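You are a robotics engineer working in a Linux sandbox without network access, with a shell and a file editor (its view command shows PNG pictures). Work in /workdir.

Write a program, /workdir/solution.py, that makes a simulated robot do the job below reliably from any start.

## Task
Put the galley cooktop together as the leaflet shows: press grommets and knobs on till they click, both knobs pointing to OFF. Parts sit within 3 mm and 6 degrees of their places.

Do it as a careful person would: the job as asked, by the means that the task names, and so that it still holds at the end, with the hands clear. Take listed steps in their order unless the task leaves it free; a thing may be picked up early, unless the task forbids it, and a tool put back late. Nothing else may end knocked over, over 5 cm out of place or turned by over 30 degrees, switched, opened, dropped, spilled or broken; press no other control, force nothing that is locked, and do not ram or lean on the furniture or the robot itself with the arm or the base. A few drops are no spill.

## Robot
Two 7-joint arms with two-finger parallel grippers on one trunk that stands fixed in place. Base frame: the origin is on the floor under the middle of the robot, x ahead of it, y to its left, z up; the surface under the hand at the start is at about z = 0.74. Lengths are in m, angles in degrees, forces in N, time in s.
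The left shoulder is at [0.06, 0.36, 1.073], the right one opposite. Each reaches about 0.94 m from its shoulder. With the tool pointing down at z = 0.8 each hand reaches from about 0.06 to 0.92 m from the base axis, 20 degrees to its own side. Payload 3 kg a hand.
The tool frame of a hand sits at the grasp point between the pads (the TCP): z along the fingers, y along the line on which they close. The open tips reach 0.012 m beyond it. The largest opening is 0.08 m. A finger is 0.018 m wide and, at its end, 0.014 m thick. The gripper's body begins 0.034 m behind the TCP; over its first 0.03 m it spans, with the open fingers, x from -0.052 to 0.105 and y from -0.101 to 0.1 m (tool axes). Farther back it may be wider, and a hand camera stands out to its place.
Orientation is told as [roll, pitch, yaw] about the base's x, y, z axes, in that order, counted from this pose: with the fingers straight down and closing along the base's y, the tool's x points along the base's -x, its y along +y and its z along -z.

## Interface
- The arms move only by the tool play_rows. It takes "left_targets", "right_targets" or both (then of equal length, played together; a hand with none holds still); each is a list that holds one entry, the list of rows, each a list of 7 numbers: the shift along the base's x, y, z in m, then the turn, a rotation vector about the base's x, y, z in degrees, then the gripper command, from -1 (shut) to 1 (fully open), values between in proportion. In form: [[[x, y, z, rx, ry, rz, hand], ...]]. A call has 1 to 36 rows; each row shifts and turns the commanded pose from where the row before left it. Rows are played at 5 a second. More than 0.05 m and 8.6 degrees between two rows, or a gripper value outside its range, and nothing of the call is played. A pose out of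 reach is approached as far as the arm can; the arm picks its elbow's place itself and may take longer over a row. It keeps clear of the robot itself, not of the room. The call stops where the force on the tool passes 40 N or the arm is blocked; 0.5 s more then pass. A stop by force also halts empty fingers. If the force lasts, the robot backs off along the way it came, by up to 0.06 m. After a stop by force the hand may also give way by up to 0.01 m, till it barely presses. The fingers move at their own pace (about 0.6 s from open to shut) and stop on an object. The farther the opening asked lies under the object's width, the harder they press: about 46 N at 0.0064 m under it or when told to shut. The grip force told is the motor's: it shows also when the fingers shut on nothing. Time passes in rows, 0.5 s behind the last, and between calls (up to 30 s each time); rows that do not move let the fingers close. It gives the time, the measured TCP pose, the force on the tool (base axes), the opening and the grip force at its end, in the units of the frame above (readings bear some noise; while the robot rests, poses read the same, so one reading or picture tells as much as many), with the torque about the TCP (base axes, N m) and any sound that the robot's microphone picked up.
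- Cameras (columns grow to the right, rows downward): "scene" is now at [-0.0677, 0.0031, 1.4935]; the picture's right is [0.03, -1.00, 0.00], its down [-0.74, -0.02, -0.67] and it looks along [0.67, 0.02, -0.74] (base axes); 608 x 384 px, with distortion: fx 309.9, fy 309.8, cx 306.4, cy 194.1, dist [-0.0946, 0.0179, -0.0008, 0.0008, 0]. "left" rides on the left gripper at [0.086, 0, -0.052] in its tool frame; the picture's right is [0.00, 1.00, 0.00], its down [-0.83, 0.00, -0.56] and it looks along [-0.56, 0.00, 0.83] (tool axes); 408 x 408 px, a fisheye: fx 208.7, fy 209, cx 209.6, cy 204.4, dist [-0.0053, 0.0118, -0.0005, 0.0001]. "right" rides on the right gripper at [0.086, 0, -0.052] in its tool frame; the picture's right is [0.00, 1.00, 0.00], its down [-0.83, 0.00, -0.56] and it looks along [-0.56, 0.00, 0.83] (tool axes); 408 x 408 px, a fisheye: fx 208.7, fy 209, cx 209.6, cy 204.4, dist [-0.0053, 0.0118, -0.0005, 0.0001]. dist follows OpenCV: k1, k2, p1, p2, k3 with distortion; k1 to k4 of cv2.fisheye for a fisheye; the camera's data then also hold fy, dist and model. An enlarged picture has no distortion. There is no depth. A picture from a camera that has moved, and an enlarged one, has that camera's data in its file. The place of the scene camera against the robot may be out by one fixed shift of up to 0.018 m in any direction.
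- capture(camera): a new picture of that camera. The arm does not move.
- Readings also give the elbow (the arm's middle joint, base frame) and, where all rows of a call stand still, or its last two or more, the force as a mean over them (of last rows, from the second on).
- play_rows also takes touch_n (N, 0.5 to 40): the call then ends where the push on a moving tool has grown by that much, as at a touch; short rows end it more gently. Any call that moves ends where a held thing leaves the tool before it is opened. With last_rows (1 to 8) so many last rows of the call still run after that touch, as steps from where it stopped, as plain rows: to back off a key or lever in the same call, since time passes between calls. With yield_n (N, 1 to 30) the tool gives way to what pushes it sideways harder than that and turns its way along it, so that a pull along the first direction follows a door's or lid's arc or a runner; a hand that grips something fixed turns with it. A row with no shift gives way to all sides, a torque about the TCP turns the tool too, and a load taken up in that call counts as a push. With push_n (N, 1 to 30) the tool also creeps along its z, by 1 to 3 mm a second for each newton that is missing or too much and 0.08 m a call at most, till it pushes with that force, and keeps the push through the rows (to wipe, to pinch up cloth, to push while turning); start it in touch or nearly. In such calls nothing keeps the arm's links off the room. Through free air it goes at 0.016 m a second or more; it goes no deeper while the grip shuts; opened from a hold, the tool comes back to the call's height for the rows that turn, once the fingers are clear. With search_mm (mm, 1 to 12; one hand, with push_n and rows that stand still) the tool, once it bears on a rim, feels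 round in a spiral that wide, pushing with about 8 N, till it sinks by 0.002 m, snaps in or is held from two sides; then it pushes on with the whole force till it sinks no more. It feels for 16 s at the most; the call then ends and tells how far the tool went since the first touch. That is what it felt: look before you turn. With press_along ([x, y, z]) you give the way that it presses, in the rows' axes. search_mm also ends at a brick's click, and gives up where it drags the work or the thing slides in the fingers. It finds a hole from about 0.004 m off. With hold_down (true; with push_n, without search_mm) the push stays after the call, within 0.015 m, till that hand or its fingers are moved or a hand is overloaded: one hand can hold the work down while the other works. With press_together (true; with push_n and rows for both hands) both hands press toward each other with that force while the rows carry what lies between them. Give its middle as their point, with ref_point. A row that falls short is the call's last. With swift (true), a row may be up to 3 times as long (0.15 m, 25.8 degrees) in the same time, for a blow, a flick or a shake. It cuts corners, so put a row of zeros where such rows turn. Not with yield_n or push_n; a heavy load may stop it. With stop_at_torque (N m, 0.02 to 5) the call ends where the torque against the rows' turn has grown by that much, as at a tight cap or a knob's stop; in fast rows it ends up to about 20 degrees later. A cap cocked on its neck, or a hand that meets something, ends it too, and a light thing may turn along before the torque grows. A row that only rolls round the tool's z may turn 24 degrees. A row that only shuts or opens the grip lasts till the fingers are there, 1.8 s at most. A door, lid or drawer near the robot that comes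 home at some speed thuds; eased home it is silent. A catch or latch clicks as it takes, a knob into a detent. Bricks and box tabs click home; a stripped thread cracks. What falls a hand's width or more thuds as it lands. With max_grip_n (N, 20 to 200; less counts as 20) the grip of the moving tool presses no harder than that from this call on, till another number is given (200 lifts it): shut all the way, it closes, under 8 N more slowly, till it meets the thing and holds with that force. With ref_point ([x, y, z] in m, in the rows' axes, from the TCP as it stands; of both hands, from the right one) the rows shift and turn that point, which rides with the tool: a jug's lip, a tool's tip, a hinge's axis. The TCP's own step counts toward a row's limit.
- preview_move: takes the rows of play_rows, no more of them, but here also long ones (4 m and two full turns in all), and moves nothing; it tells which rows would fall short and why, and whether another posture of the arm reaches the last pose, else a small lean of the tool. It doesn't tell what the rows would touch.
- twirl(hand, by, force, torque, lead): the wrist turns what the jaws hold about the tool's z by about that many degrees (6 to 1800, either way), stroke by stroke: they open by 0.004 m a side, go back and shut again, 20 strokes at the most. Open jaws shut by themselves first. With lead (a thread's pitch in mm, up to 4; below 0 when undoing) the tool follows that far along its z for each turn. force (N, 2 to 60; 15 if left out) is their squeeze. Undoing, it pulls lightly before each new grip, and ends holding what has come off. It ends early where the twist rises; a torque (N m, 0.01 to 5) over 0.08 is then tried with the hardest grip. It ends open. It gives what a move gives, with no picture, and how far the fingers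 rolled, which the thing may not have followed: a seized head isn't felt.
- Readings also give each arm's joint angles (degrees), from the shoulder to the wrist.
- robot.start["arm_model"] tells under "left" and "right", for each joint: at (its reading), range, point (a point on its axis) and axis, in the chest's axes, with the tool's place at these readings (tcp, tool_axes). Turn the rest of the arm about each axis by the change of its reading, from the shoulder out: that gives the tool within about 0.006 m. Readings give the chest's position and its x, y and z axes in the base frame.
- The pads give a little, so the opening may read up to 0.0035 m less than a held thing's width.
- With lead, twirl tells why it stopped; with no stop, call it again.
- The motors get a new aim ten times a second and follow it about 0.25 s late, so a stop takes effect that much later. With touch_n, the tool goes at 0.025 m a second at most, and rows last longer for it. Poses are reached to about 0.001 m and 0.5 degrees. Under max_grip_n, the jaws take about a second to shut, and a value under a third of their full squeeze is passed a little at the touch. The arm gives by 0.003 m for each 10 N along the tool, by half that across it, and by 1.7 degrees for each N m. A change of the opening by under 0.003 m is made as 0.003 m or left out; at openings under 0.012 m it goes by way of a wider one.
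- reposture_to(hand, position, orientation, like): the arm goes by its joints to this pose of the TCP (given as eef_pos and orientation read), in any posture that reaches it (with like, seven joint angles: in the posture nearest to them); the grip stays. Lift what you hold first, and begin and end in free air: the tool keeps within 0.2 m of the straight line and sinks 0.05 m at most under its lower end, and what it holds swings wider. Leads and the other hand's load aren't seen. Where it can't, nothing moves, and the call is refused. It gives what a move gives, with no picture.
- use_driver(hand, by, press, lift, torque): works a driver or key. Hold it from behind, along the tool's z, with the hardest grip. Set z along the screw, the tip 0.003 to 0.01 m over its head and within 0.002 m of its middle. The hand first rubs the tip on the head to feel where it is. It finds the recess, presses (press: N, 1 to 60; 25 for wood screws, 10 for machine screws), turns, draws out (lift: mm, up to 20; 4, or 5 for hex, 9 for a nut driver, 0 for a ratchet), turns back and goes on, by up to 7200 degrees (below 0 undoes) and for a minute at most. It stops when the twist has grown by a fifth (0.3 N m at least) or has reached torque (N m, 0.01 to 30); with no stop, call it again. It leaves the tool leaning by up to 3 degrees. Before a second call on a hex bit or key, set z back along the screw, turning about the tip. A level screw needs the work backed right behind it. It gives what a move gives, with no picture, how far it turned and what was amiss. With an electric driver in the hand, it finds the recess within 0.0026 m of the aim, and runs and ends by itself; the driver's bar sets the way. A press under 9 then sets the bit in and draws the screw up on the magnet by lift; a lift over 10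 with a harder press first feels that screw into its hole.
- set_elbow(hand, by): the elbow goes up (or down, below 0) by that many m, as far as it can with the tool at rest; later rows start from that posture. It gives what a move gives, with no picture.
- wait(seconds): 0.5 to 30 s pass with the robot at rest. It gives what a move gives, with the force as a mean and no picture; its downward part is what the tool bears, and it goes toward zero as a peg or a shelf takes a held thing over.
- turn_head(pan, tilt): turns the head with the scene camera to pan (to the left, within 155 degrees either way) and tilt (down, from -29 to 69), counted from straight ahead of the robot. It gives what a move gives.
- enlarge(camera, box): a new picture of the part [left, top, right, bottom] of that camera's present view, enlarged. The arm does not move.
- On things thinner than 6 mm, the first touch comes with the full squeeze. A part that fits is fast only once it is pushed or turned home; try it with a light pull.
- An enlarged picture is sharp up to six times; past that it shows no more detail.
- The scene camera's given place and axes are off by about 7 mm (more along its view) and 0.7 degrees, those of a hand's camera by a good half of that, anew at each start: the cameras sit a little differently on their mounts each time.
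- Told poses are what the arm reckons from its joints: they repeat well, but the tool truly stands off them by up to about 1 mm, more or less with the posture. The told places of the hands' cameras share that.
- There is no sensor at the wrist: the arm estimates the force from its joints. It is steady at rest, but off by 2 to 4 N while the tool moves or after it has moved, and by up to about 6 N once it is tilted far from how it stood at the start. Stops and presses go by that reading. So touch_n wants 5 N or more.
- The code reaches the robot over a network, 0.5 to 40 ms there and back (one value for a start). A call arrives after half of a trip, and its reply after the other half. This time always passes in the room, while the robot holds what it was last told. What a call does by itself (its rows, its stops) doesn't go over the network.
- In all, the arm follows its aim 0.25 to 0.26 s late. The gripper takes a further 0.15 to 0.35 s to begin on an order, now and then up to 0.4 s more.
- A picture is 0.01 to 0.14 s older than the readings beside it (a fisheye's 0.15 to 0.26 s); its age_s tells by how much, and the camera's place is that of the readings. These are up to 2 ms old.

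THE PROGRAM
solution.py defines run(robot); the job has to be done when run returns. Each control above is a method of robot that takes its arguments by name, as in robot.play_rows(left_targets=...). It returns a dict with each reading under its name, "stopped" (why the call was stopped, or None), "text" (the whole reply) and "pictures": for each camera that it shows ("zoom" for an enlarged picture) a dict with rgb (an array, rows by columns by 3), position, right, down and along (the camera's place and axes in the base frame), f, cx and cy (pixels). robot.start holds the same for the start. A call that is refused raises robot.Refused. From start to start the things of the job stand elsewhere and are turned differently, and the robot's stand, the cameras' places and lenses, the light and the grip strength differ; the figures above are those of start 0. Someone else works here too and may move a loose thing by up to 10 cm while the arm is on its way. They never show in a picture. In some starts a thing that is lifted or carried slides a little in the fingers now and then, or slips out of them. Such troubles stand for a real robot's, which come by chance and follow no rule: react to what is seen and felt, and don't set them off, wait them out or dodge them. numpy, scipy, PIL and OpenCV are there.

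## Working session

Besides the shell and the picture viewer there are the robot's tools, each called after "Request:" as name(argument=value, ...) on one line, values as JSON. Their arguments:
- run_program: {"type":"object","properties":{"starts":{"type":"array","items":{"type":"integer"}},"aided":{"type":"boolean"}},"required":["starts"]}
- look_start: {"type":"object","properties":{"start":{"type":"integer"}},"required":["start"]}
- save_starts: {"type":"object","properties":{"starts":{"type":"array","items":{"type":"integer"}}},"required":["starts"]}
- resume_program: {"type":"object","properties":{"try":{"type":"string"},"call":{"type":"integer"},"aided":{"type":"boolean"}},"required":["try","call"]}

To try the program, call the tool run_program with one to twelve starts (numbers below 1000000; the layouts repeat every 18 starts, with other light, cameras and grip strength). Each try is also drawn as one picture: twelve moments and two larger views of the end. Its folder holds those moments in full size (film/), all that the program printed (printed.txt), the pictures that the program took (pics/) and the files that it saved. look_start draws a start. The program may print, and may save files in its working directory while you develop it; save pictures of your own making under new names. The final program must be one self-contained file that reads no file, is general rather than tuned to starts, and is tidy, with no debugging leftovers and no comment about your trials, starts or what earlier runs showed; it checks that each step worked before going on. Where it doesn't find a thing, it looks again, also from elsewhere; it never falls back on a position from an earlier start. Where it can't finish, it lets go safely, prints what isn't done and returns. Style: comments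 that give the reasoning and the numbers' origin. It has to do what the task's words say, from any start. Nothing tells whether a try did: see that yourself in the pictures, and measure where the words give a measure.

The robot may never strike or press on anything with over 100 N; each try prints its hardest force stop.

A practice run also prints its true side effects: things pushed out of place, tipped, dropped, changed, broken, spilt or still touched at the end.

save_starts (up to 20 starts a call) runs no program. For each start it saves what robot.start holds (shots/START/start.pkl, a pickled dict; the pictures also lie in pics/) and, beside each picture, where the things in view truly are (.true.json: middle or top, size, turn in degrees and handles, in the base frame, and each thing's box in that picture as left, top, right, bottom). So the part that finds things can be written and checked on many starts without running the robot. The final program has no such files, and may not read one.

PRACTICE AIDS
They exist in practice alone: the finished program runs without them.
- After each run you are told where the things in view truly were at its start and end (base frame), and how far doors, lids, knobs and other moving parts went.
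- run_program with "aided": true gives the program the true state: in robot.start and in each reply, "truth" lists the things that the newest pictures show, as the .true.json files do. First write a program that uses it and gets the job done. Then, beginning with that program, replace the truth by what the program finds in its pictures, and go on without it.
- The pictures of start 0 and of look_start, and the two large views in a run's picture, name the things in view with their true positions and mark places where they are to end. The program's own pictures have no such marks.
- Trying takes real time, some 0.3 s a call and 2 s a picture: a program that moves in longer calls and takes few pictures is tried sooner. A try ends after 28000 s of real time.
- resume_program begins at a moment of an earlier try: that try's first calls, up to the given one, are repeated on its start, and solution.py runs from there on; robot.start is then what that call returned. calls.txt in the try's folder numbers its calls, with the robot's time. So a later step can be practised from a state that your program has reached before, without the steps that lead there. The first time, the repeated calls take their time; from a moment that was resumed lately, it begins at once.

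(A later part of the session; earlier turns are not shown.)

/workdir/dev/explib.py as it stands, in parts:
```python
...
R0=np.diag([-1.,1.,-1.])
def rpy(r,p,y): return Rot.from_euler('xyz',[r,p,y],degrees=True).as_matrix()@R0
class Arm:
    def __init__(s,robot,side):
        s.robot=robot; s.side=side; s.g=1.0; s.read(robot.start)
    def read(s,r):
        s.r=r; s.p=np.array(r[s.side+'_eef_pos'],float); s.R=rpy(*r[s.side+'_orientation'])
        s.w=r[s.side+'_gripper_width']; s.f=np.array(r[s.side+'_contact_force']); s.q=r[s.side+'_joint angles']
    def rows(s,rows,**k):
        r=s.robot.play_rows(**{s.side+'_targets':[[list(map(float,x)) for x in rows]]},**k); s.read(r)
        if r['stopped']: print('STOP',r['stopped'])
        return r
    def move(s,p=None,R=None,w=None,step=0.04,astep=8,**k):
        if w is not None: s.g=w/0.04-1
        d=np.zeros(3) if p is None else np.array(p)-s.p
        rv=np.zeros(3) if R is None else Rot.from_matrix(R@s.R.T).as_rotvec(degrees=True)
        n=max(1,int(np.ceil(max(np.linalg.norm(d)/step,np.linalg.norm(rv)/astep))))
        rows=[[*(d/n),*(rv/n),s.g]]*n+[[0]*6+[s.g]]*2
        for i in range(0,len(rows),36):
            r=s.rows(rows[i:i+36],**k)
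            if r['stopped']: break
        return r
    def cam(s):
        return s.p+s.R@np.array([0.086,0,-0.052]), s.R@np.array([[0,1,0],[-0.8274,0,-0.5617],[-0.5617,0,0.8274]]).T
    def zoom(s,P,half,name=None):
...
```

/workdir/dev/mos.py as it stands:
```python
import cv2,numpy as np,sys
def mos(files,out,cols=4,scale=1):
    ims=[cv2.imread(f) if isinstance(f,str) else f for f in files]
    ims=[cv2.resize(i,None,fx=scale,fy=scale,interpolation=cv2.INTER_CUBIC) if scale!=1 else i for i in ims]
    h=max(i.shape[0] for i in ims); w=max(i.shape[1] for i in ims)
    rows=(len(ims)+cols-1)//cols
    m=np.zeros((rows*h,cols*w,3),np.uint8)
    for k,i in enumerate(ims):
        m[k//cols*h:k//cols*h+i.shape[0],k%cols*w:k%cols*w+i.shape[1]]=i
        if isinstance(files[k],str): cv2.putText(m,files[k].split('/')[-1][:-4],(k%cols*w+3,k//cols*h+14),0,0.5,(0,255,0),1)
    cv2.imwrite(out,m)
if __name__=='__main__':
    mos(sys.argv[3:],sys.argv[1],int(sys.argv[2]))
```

```bash
cd /workdir/runs/005_start3; cut -c1-420 printed.txt; python3 /workdir/dev/mos.py /workdir/dev/m.png 4 hand?.png own.png own1.png own2.png body0.png body1_0.png body4.png body4_2.png body5_1.png
```

```text
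(0.03, 0, 0) [ 0.1 -0.7 -0.2] [-0.1, 0.0, 0.0] [-0.8  1.2  0.3] 5.4 1.4
(0, 0.03, 0) [-0.6 -0.6 -0.3] [-0.2, -0.1, 0.0] [-0.4 -0.6 -0.4] 6.1 4.3
(0.001, 0, 0) [-0.5 -0.5 -0.4] [-0.1, -0.1, 0.0] [-0.5 -0.5 -0.6] 6.8 6.0
(0.0005, 0, 0) [ 0.  -0.6 -0.5] [-0.1, -0.1, 0.0] [-0.6 -0.2 -0.9] 7.6 7.4
(0.0002, 0, 0) [-0.3 -0.6 -0.5] [-0.1, -0.1, 0.0] [-0.6 -0.3 -0.9] 8.3 9.3
(0, 0, 0) [-0.3 -0.6 -0.5] [-0.1, -0.1, 0.0] [-0.7 -0.3 -0.9] 9.0 11.3
(0, 0, 0) [-0.3 -0.6 -0.5] [-0.1, -0.1, 0.0] [-0.6 -0.3 -1. ] 9.7 12.9
(-0.0317, -0.03, 0) [-0.3  0.3 -0.2] [-0.1, -0.1, 0.0] [ 0.5  0.2 -0.2] 11.2 15.5
(0, 0, 0) [-0.3  0.3 -0.3] [-0.1, -0.1, 0.0] [ 0.4  0.2 -0.4] 11.9 17.5
(0.03, 0, 0) [-0.5 -0.3  0.3] [-0.1, -0.2, 0.0] [-1.  -0.3 -0.1] 13.4 21.0
(-0.03, 0, 0) [-0.6 -0.4 -0.3] [-0.1, -0.2, 0.1] [-0.6 -0.3  0.7] 14.1 23.0
(0.03, 0, 0) [-0.2 -0.2 -0.4] [-0.1, -0.1, 0.0] [ 0.1 -0.4  0.9] 15.0 24.6
(-0.03, 0, 0) [ 0.   0.1 -0.5] [-0.1, -0.1, 0.0] [ 0.3 -1.1 -0.5] 16.5 27.3
0 [0.3605 0.0302 1.0149] [23.5, -6.2, 28.6, 133.8, 3.6, 51.6, 49.7] 37.1
1 [ 0.4106 -0.0563  1.0153] [23.6, -10.6, 17.0, 138.9, 4.1, 51.6, -22.3] 46.3
2 [ 0.5092 -0.0563  1.015 ] [22.1, 2.5, 12.1, 124.3, -1.0, 52.9, -85.1] 55.2
3 [0.4106 0.1162 1.0154] [40.7, 10.8, 13.5, 113.4, -3.1, 56.1, 115.7] 70.6
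4 [0.4842 0.0298 1.0353] [23.2, 22.1, 15.5, 93.4, 12.7, 89.1, 36.0] 80.6
5 [0.46   0.0334 1.036 ] [27.1, 16.7, 25.6, 101.7, -22.0, 84.2, -30.9] 92.1
6 [0.33   0.0293 0.9619] [27.7, -6.8, 29.9, 145.9, -16.9, 33.0, 71.1] 105.6
{'position': array([ 0.4509, -0.1374,  1.052 ]), 'right': array([-1.    ,  0.0013, -0.0016]), 'down': array([1.000e-04, 8.267e-01, 5.625e-01]), 'along': array([ 0.0021,  0.5625, -0.8267]), 'f': 95.1, 'cx': 203.8, 'cy': 203.8, 'age_s': 0.177, 'rgb': (408, 408, 3)}
{'position': array([ 0.4509, -0.1374,  1.052 ]), 'right': array([-1.    ,  0.0013, -0.0016]), 'down': array([1.000e-04, 8.267e-01, 5.625e-01]), 'along': array([ 0.0021,  0.5625, -0.8267]), 'f': 408.5, 'cx': 595.0, 'cy': 371.9, 'age_s': 0.207, 'rgb': (408, 408, 3)}
{'stopped': None, 'text': 'right hand would fall short: row 1 (row 1: the arm is stretched; short by 0.125 m and 0.0 degrees; no clear posture reaches the last pose from here)', 'right hand would fall short': 'row 1 (row 1: the arm is stretched; short by 0.125 m and 0.0 degrees; no clear posture reaches the last pose from here)', 'truth': [{'name': 'pan support', 'centre': [0.376, 0.409, 0.768], 'size': [0.122, 0.122
```

View /workdir/dev/m.png

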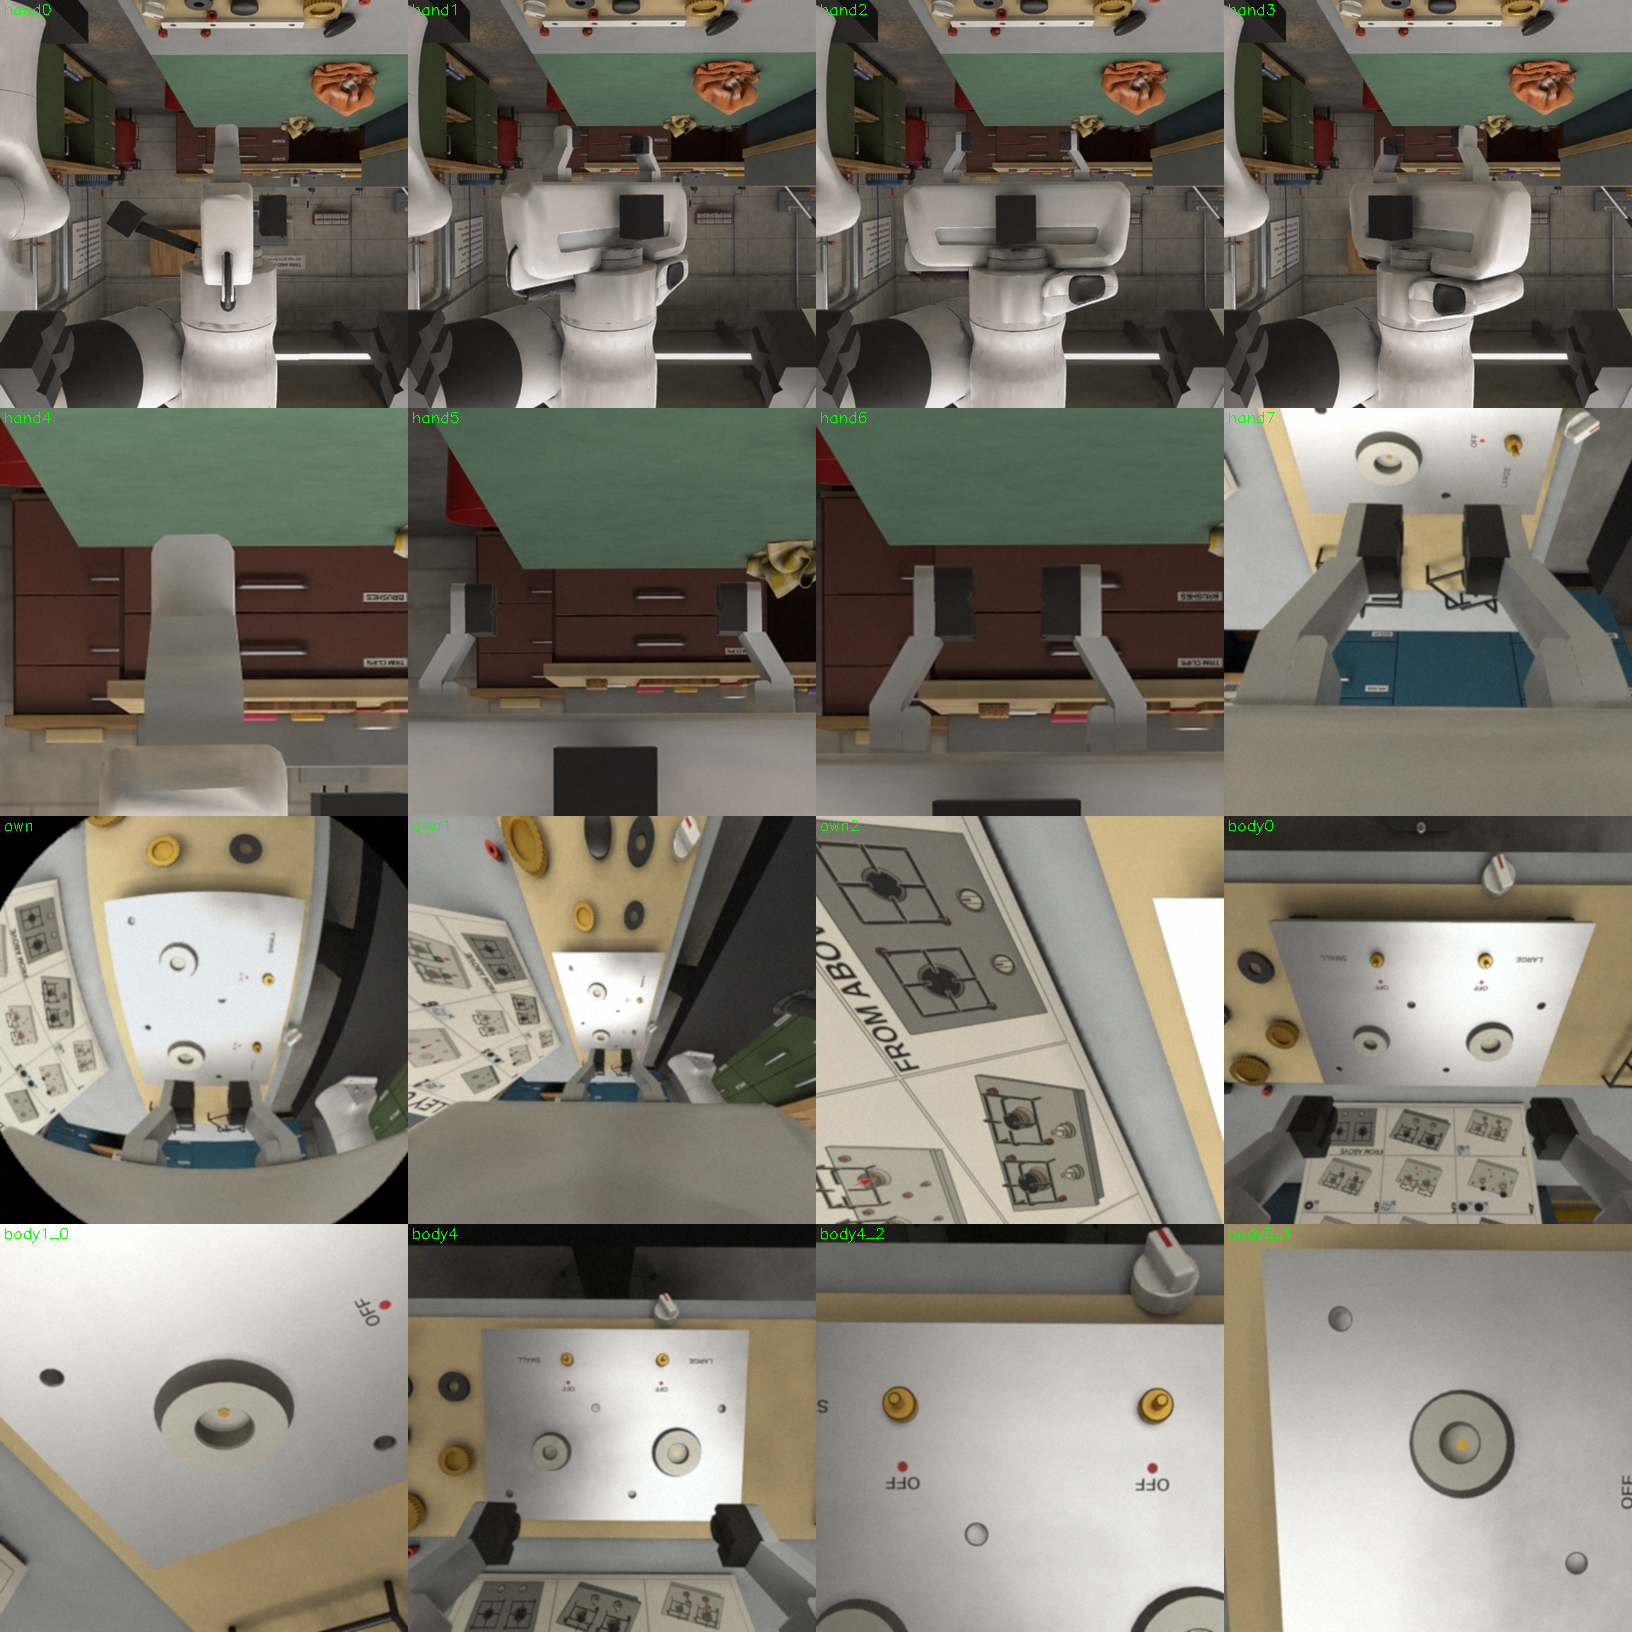

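```bash
cd /workdir; cat > dev/hm.py <<'E'
import pickle,numpy as np,cv2,sys
sys.path.insert(0,'dev')
from explib import rpy
def ortho(f,yaw,axes,rng,res,off=0):
    z=pickle.load(open(f,'rb')); R=rpy(0,0,yaw); p=np.array([0.45,-0.05,1.0])
    a=np.arange(rng[0],rng[1],res); b=np.arange(rng[2],rng[3],res)
    A,B=np.meshgrid(a,b); L=np.zeros(A.shape+(3,)); L[...,axes[0]]=A; L[...,axes[1]]=B; L[...,3-sum(axes)]=off
    P=L@R.T+p-z['position']; C=np.array([z['right'],z['down'],z['along']]); v=P@C.T
    u=z['f']*v[...,0]/v[...,2]+z['cx']; w=z['f']*v[...,1]/v[...,2]+z['cy']
    im=cv2.remap(z['rgb'][...,::-1],u.astype('f4'),w.astype('f4'),cv2.INTER_CUBIC)
    st=0.02 if res>0.0002 else 0.005
    for x in np.arange(np.ceil(rng[0]/st)*st,rng[1],st):
        i=int((x-rng[0])/res); im[::4,min(i,im.shape[1]-1)]=(0,255,255); cv2.putText(im,'%d'%round(x*1000),(i,10),0,0.35,(0,255,0))
    for x in np.arange(np.ceil(rng[2]/st)*st,rng[3],st):
        i=int((x-rng[2])/res); im[min(i,im.shape[0]-1),::4]=(0,255,255); cv2.putText(im,'%d'%round(x*1000),(0,i),0,0.35,(0,255,0))
    return im
from mos import mos
d='runs/005_start3/'
mos([ortho(d+'hand0.pkl',0,(0,2),(-.12,.12,-.2,.03),0.0003),ortho(d+'hand2.pkl',90,(1,2),(-.12,.12,-.2,.03),0.0003,-0.025),ortho(d+'hand4.pkl',0,(0,2),(-.04,.04,-.055,.025),0.0001,0.05),ortho(d+'hand6.pkl',90,(1,2),(-.04,.04,-.055,.025),0.0001)],'dev/m.png',2)
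E
python3 dev/hm.py
```

```text
(no output)
```

View /workdir/dev/m.png

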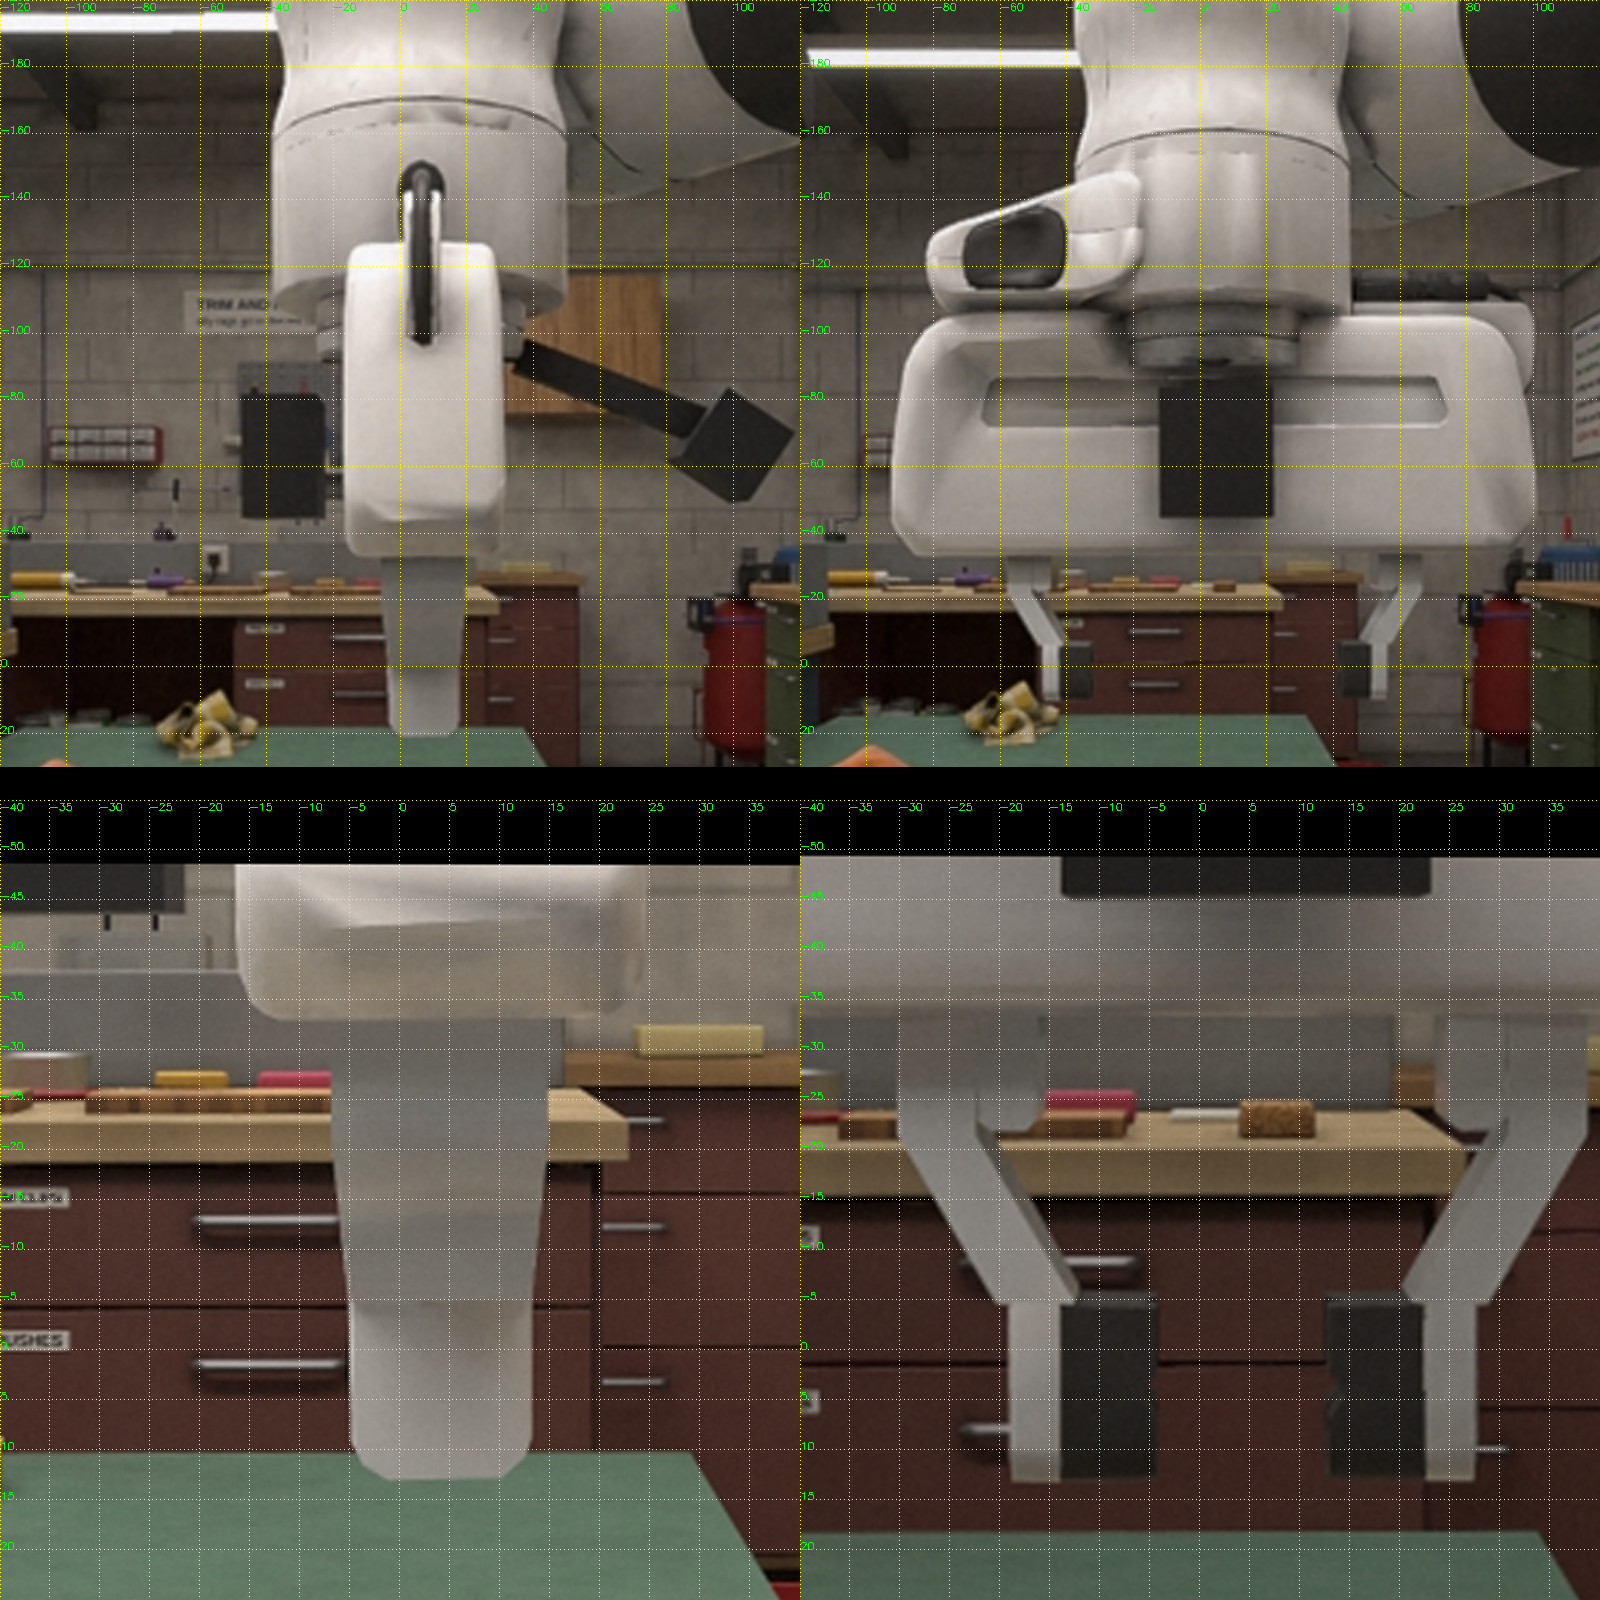

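```bash
cd /workdir; python3 - <<'E'
s=open('dev/explib.py').read()
s=s.replace("s.g=1.0; s.read(robot.start)","s.g=robot.start[side+'_gripper_width']/0.04-1; s.g=min(1,s.g); s.read(robot.start); s.cp=s.p.copy(); s.cR=s.R.copy()")
s=s.replace("        if r['stopped']: print('STOP',r['stopped'])\n","        for x in rows: s.cp=s.cp+np.array(x[:3]); s.cR=Rot.from_rotvec(x[3:6],degrees=True).as_matrix()@s.cR\n        if r['stopped']: print('STOP',r['stopped'])\n        if r['stopped'] or 'push_n' in k: s.cp=s.p.copy(); s.cR=s.R.copy()\n")
s=s.replace("np.array(p)-s.p","np.array(p)-s.cp").replace("R@s.R.T","R@s.cR.T").replace("+[[0]*6+[s.g]]*2","+[[0]*6+[s.g]]")
open('dev/explib.py','w').write(s)
E
cat dev/explib.py - > solution.py <<'E'
def run(robot):
    R=Arm(robot,'right'); L=Arm(robot,'left'); t=time.time()
    L.move([0.45,0.05,1.0],rpy(0,-56,-90))
    c,C=L.cam(); S=c+0.17*C[:,2]; S[2]+=0.05; print(S)
    def show(n,P,tip,w,yaw=0):
        R.move([P[0],P[1],0.85],rpy(0,0,yaw),w=w)
        R.move([P[0],P[1],tip+0.012]); r=R.move(w=0); print(n,R.w,r['right_grasp_force'],r['clock'],time.time()-t)
        R.move([P[0],P[1],0.85]); R.zoom(R.p+[0,0,-0.01],0.035,n+'_own')
        R.move(S+[0,0,0.01],rpy(0,0,90)); L.zoom(S,0.036 if w>0.05 else 0.024,n+'_a')
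        R.move(S+[0,0,0.01],rpy(35,0,0)@R0@rpy(0,0,90)); L.zoom(S,0.036 if w>0.05 else 0.024,n+'_b')
        R.move([P[0],P[1],0.85],rpy(0,0,yaw)); R.move([P[0],P[1],tip+0.0125]); R.move(w=w); R.move([P[0],P[1],0.85])
    show('grommet',[0.657,-0.283],0.750,0.03)
    show('scrown',[0.512,-0.2],0.759,0.06)
    show('lcrown',[0.593,-0.284],0.759,0.075)
    show('sdisc',[0.475,-0.295],0.754,0.06)
    show('bezel',[0.405,-0.205],0.7505,0.06)
    show('knob',[0.335,-0.29],0.764,0.03,-35)
    print(time.time()-t)
E
```

```text
(no output)
```

Request:
run_program(starts=[3])

```text
start 3: the program ran to its end; ended at 111 s after 79 calls; force stops 2, the hardest at 40 N; side effects: none; picture: runs/006_start3/film.png
truly, at the start (base frame, m): pan support middle [0.376, 0.409, 0.768], turned 30.0 degrees; pan support middle [0.554, 0.402, 0.772], turned 88.0 degrees; large burner crown middle [0.593, -0.284, 0.759], turned 135.0 degrees; large burner disc middle [0.644, -0.379, 0.753], turned -120.0 degrees; small burner crown middle [0.512, -0.2, 0.759], turned -124.0 degrees; small burner disc middle [0.475, -0.295, 0.756], turned -90.0 degrees; knob bezel middle [0.405, -0.205, 0.753], turned -90.0 degrees; knob bezel middle [0.405, -0.29, 0.753], turned -90.0 degrees; rubber grommet middle [0.333, -0.389, 0.758], turned -91.0 degrees; rubber grommet middle [0.409, -0.419, 0.748], turned -28.0 degrees; rubber grommet middle [0.422, -0.334, 0.757], turned 170.0 degrees; rubber grommet middle [0.657, -0.283, 0.749], turned -168.0 degrees; cooktop knob middle [0.296, 0.102, 0.759], turned 111.0 degrees; cooktop knob middle [0.335, -0.29, 0.762], turned -125.0 degrees; galley cooktop leaflet middle [0.794, 0.011, 0.873], turned -90.0 degrees; cooktop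 body middle [0.46, 0.03, 0.783], turned -90.0 degrees
truly, at the end (base frame, m): pan support middle [0.376, 0.409, 0.768], turned 30.0 degrees; pan support middle [0.554, 0.402, 0.772], turned 88.0 degrees; large burner crown middle [0.593, -0.284, 0.759], turned 135.0 degrees; large burner disc middle [0.644, -0.379, 0.753], turned -121.0 degrees; small burner crown middle [0.512, -0.2, 0.759], turned -124.0 degrees; small burner disc middle [0.475, -0.295, 0.756], turned -90.0 degrees; knob bezel middle [0.405, -0.205, 0.753], turned -100.0 degrees; knob bezel middle [0.405, -0.29, 0.753], turned -90.0 degrees; rubber grommet middle [0.333, -0.389, 0.758], turned -91.0 degrees; rubber grommet middle [0.409, -0.419, 0.748], turned -28.0 degrees; rubber grommet middle [0.422, -0.334, 0.757], turned 170.0 degrees; rubber grommet middle [0.657, -0.283, 0.749], turned -166.0 degrees; cooktop knob middle [0.296, 0.102, 0.759], turned 111.0 degrees; cooktop knob middle [0.335, -0.29, 0.762], turned -125.0 degrees; cooktop body middle [0.46, 0.03, 0.783], turned -90.0 degrees; cooktop kit board middle [0.47, 0.03, 0.75], turned -90.0 degrees
[ 0.45011353 -0.02937998  1.0096281 ]
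grommet 0.009 41.6 8.3 25.37115788459778
scrown 0.0428 42.0 26.4 93.0580370426178
lcrown 0.0577 41.8 43.7 166.01090788841248
sdisc 0.0428 42.1 60.8 225.9908835887909
STOP stopped in row 4 (right hand): the force on the tool passed its limit at 40 N (the readings are from after the stop); the commanded pose is now the measured one
bezel 0.0428 41.9 78.7 277.9524636268616
STOP stopped in row 4 (right hand): the force on the tool passed its limit at 40 N (the readings are from after the stop); the commanded pose is now the measured one
knob 0.0 30.5 96.7 332.61789655685425
364.2629632949829
```

```bash
cd /workdir/runs/006_start3; python3 /workdir/dev/mos.py /workdir/dev/m.png 5 {grommet,scrown,lcrown,sdisc,bezel}_own.png {grommet,scrown,lcrown,sdisc,bezel}_a.png {grommet,scrown,lcrown,sdisc,bezel}_b.png knob_*.png
```

```text
(no output)
```

View /workdir/dev/m.png

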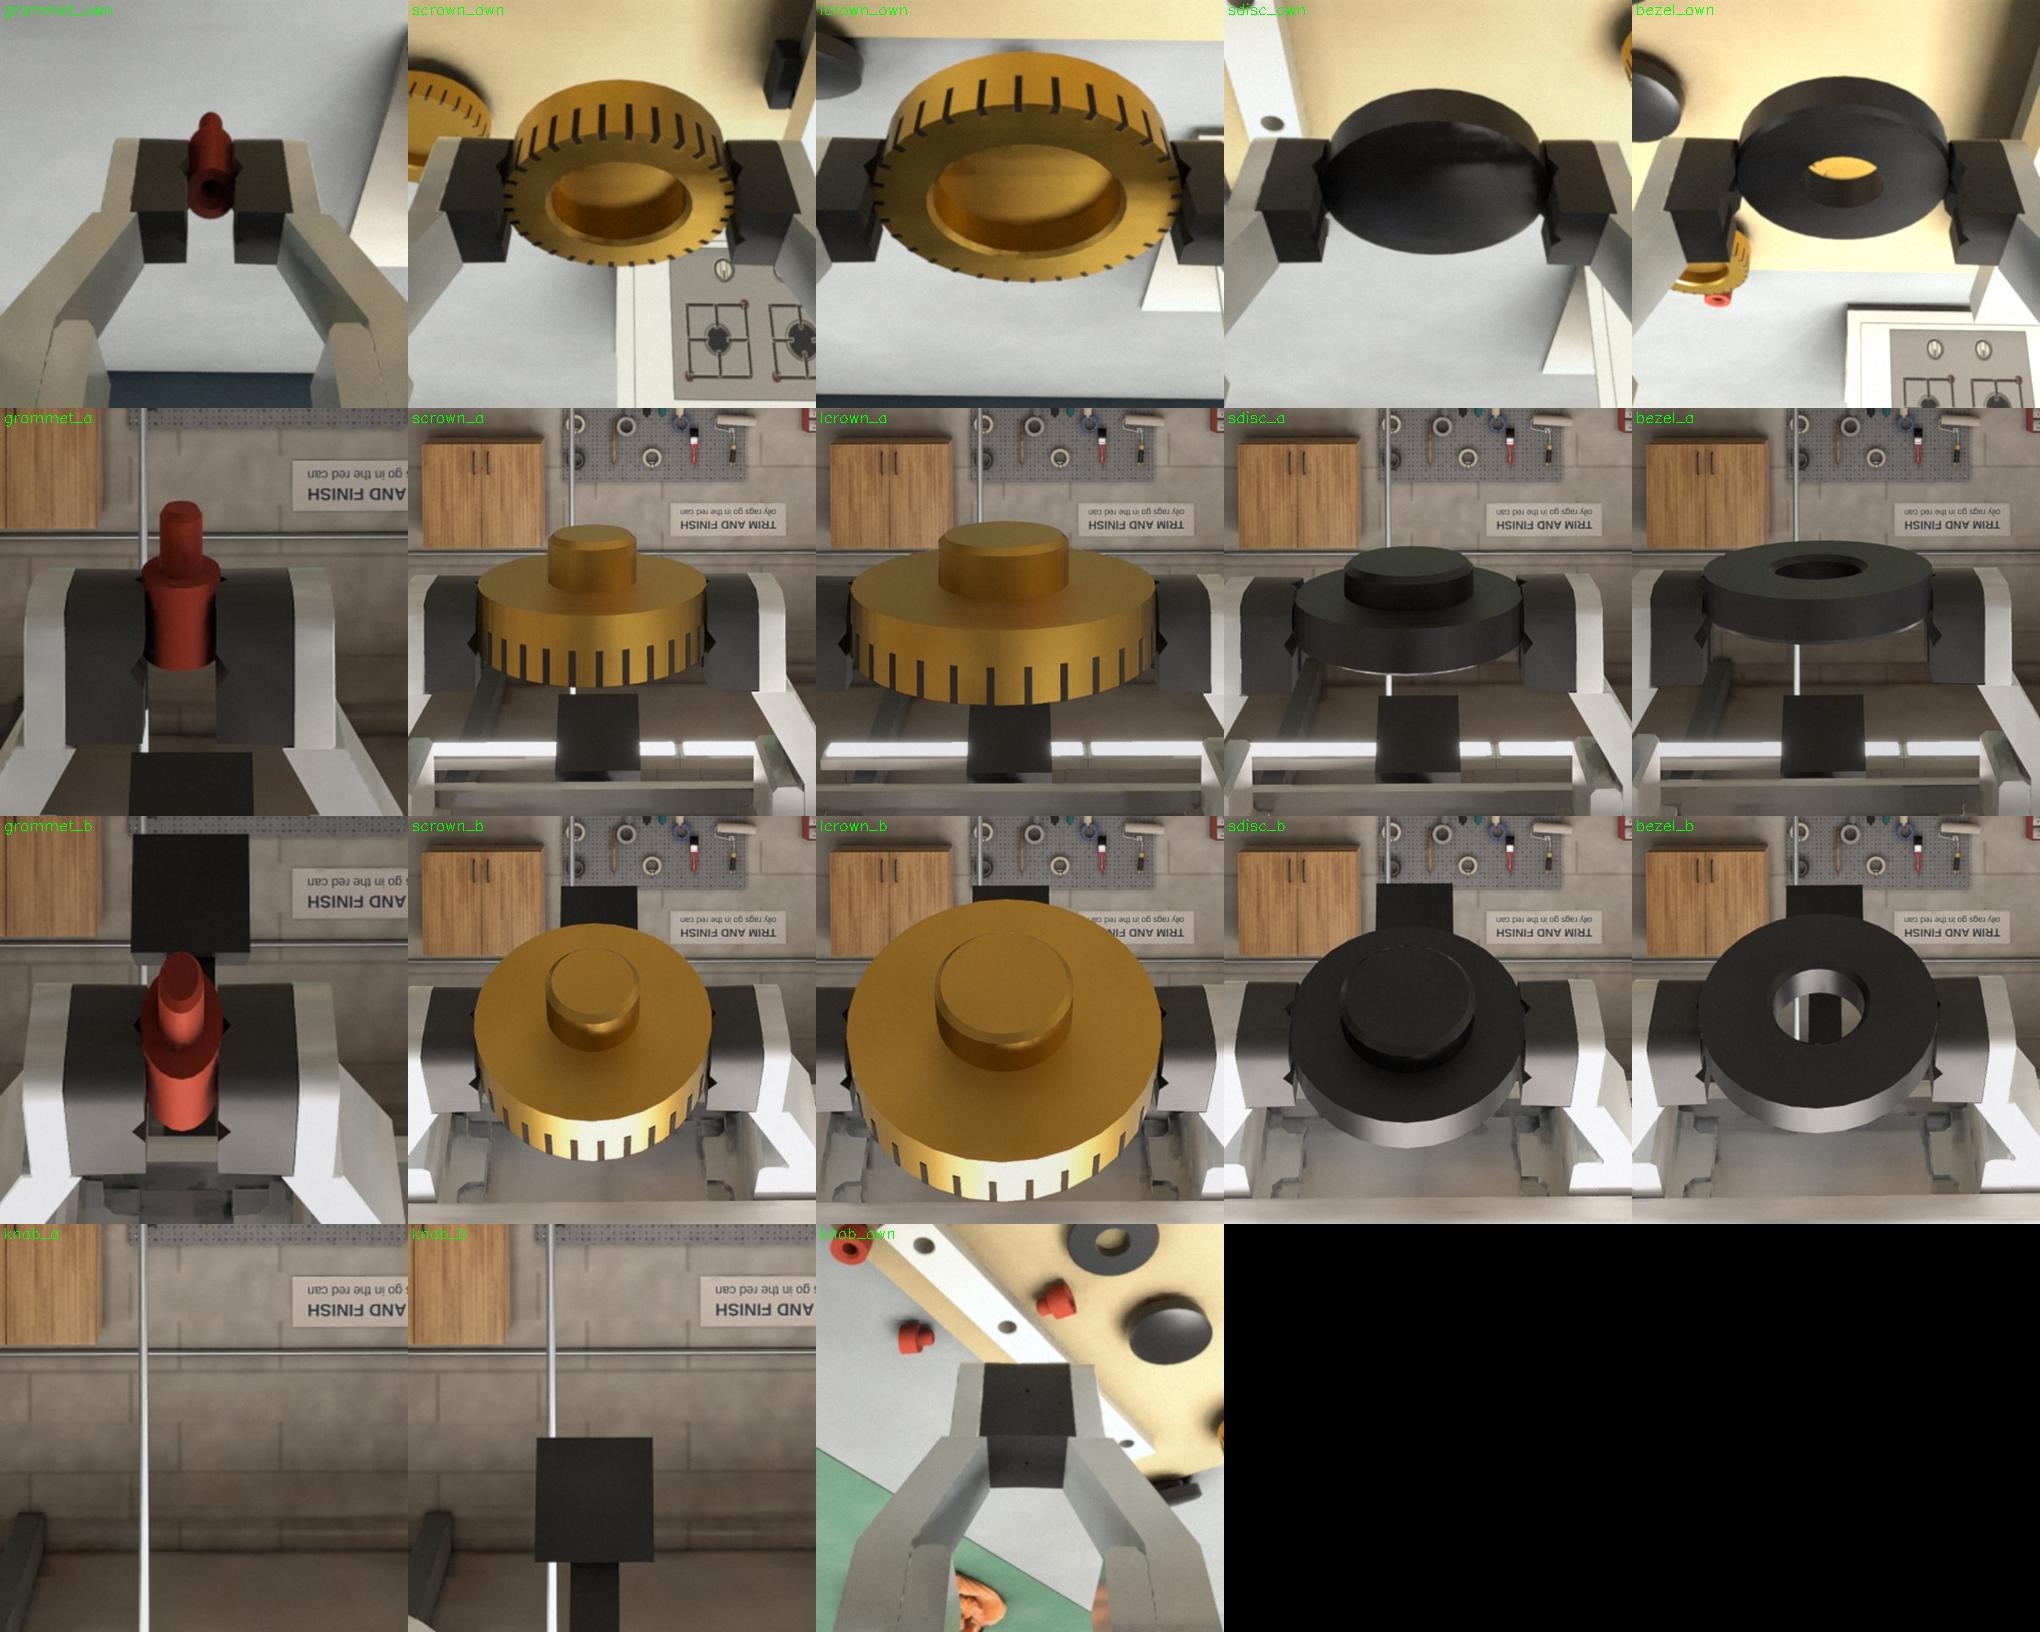

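```bash
cd /workdir/runs/006_start3; sed -n 50,80p calls.txt | cut -c1-200; ls film; cat > /workdir/dev/o.py <<'E'
import pickle,numpy as np,cv2,sys
sys.path.insert(0,'/workdir/dev')
z=pickle.load(open('/workdir/runs/005_start3/body4.pkl','rb'))
res=0.0004
a=np.arange(0.16,-0.16,-res); b=np.arange(0.2,-0.2,-res)
B,A=np.meshgrid(b,a); L=np.dstack([A+0.46,B+0.03,A*0+0.797])
P=L-z['position']; C=np.array([z['right'],z['down'],z['along']]); v=P@C.T
u=z['f']*v[...,0]/v[...,2]+z['cx']; w=z['f']*v[...,1]/v[...,2]+z['cy']
im=cv2.remap(z['rgb'][...,::-1],u.astype('f4'),w.astype('f4'),cv2.INTER_CUBIC)
for i in range(0,len(a),50): im[i,::4]=(255,0,0); cv2.putText(im,'%d'%round(a[i]*1000),(0,i),0,0.4,(0,255,0))
for i in range(0,len(b),50): im[::4,i]=(255,0,0); cv2.putText(im,'%d'%round(b[i]*1000),(i,12),0,0.4,(0,255,0))
cv2.imwrite('/workdir/dev/m.png',im)
E
python3 /workdir/dev/o.py
```

```text
50 70.2 s play_rows
51 71.5 s play_rows
52 72.8 s play_rows
53 74.1 s play_rows
54 75.5 s play_rows
55 76.9 s play_rows
56 78.7 s play_rows
57 80.0 s play_rows
58 80.0 s enlarge
59 83.2 s play_rows
60 83.2 s enlarge
61 84.9 s play_rows
62 85.0 s enlarge
63 88.2 s play_rows
64 89.6 s play_rows
65 90.9 s play_rows
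66 92.2 s play_rows
67 94.4 s play_rows
68 95.3 s play_rows
69 96.7 s play_rows
70 97.9 s play_rows
71 97.9 s enlarge
72 101.8 s play_rows
73 101.8 s enlarge
74 103.6 s play_rows
75 103.6 s enlarge
76 107.5 s play_rows
77 108.7 s play_rows
78 110.2 s play_rows
79 111.4 s play_rows
00_0s.png
01_13s.png
02_19s.png
03_31s.png
04_42s.png
05_54s.png
06_61s.png
07_73s.png
08_85s.png
09_97s.png
10_102s.png
11_111s.png
```

View /workdir/dev/m.png

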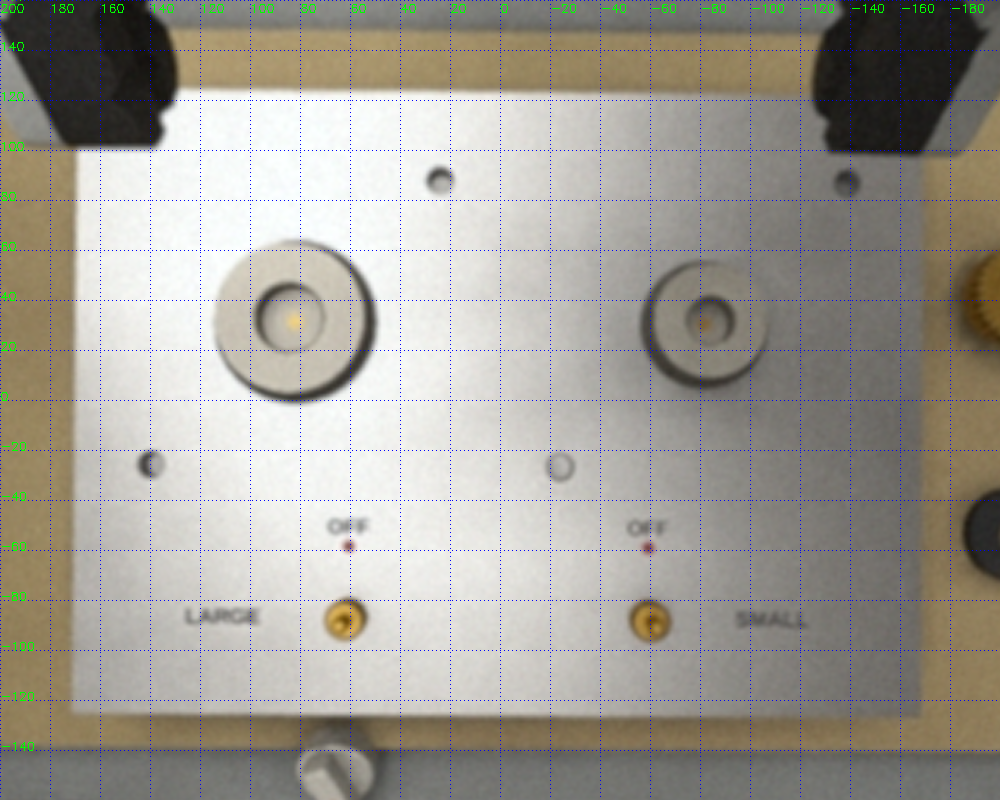

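View /workdir/runs/006_start3/film.png

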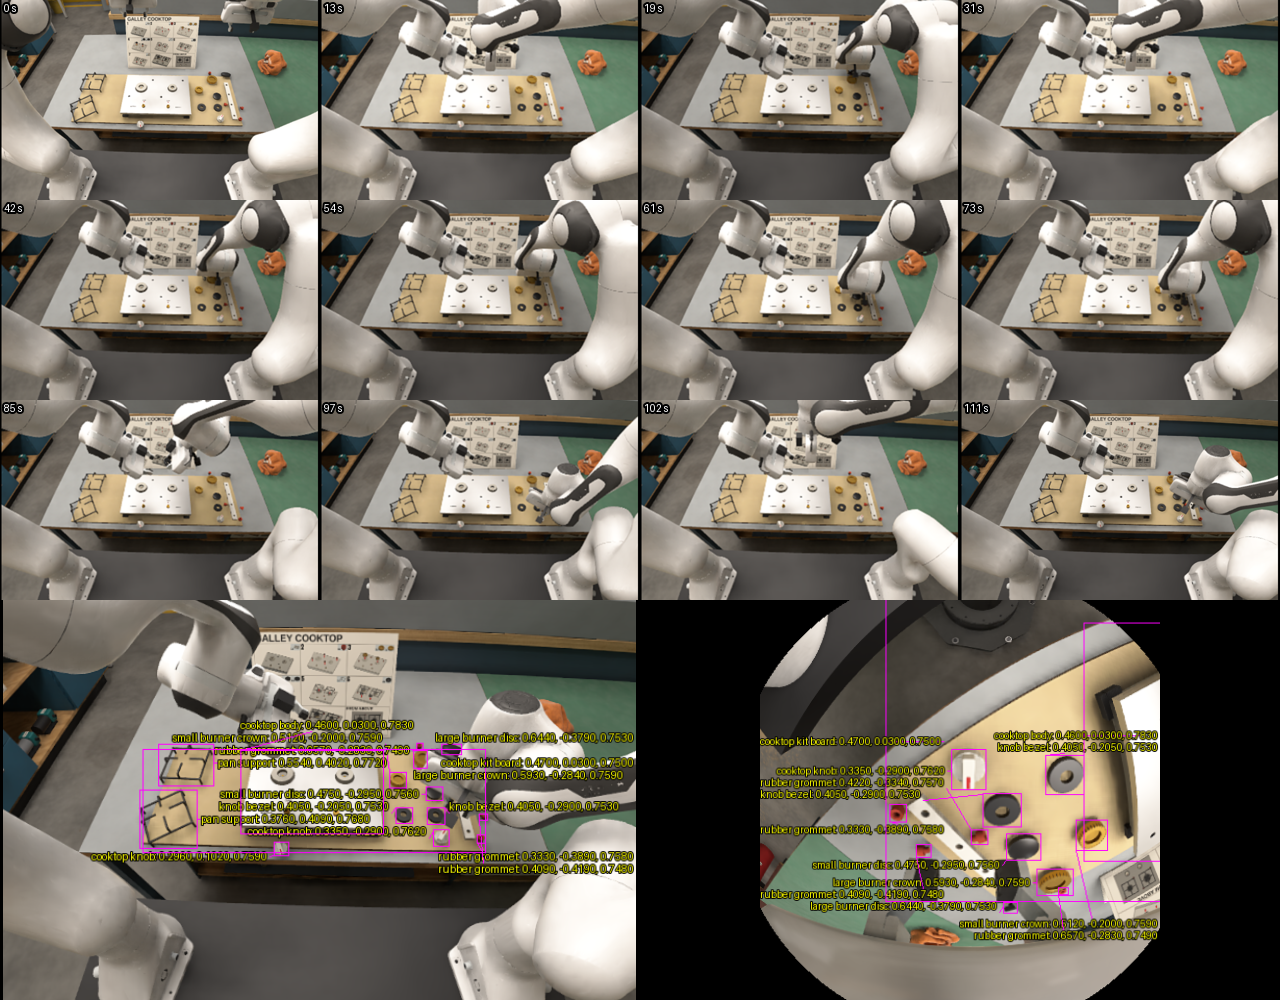

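```bash
cd /workdir; cat dev/explib.py - > solution.py <<'E'
def run(robot):
    R=Arm(robot,'right'); L=Arm(robot,'left'); t=time.time(); data={}
    T={x['name']:x for x in robot.start['truth']}
    B=np.array(T['cooktop body']['centre']); B[2]=0.797
    def both(pl,pr):
        dl=np.array(pl)-L.cp; dr=np.array(pr)-R.cp; n=int(max(np.linalg.norm(dl),np.linalg.norm(dr))/0.048)+1
        r=robot.play_rows(left_targets=[[[*map(float,dl/n),0,0,0,1]]*n],right_targets=[[[*map(float,dr/n),0,0,0,1]]*n]); L.read(r); R.read(r); L.cp=np.array(pl,float); R.cp=np.array(pr,float)
        print(r['text'])
    both([0.36,0.72,1.1],[0.36,-0.72,1.1])
    r=robot.turn_head(pan=4,tilt=53); print(r['text'][-200:], r['pictures'].keys())
    s=robot.capture(camera='scene')['pictures']['scene']; data['scene']=s
    def px(P):
        v=np.array([s['right'],s['down'],s['along']])@(np.array(P)-s['position']); x=v[:2]/v[2]; r2=x@x; x=x*(1+s['dist'][0]*r2+s['dist'][1]*r2*r2); return x*s['f']+[s['cx'],s['cy']]
    def zs(x0,x1,y0,y1):
        u=np.array([px([B[0]+x,B[1]+y,z]) for x in(x0,x1) for y in (y0,y1) for z in (0.74,0.8)])
        r=robot.enlarge(camera='scene',box=[float(max(0,u[:,0].min())),float(max(0,u[:,1].min())),float(min(608,u[:,0].max())),float(min(384,u[:,1].max()))])
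        data.setdefault('truth',[]).append(r.get('truth')); return r['pictures']['zoom']
    data['tiles']=[zs(x0,x1,y0,y1) for x0,x1 in((-0.22,0.05),(-0.01,0.26)) for y0,y1 in((-0.54,-0.14),(-0.2,0.2),(0.14,0.54))]
    data['body']=zs(-0.14,0.14,-0.19,0.19); data['leaf']=zs(0.2,0.75,-0.35,0.35)
    print('survey',time.time()-t)
    for A,sg in((R,-1),(L,1)):
        vs=[]
        for yaw in ((0,90,180) if sg<0 else (0,-90,-180)):
            if yaw==0: A.move([B[0]-0.02,B[1]+sg*0.06,0.95],rpy(0,0,0),step=0.048)
            else: A.rows([[0,0,0,0,0,np.sign(yaw)*22.5,A.g]]*4+[[0]*6+[A.g]])
            print(A.side,yaw,A.p,A.q,A.r['clock'],A.r['stopped'],[k for k in A.r if 'allow' in k and print(A.r[k])])
            z=A.zoom([B[0]-0.02,B[1]+sg*0.06,B[2]],0.13); vs.append(dict(z,tool=(A.p,A.R),w=A.w))
            if yaw==0:
                z=A.zoom(A.p,0.062); vs.append(dict(z,tool=(A.p,A.R),w=A.w))
        data[A.side]=vs
        if sg<0: A.move([0.4,-0.5,1.0],step=0.048)
    pickle.dump(data,open('data.pkl','wb')); print('all',time.time()-t)
E
```

```text
(no output)
```

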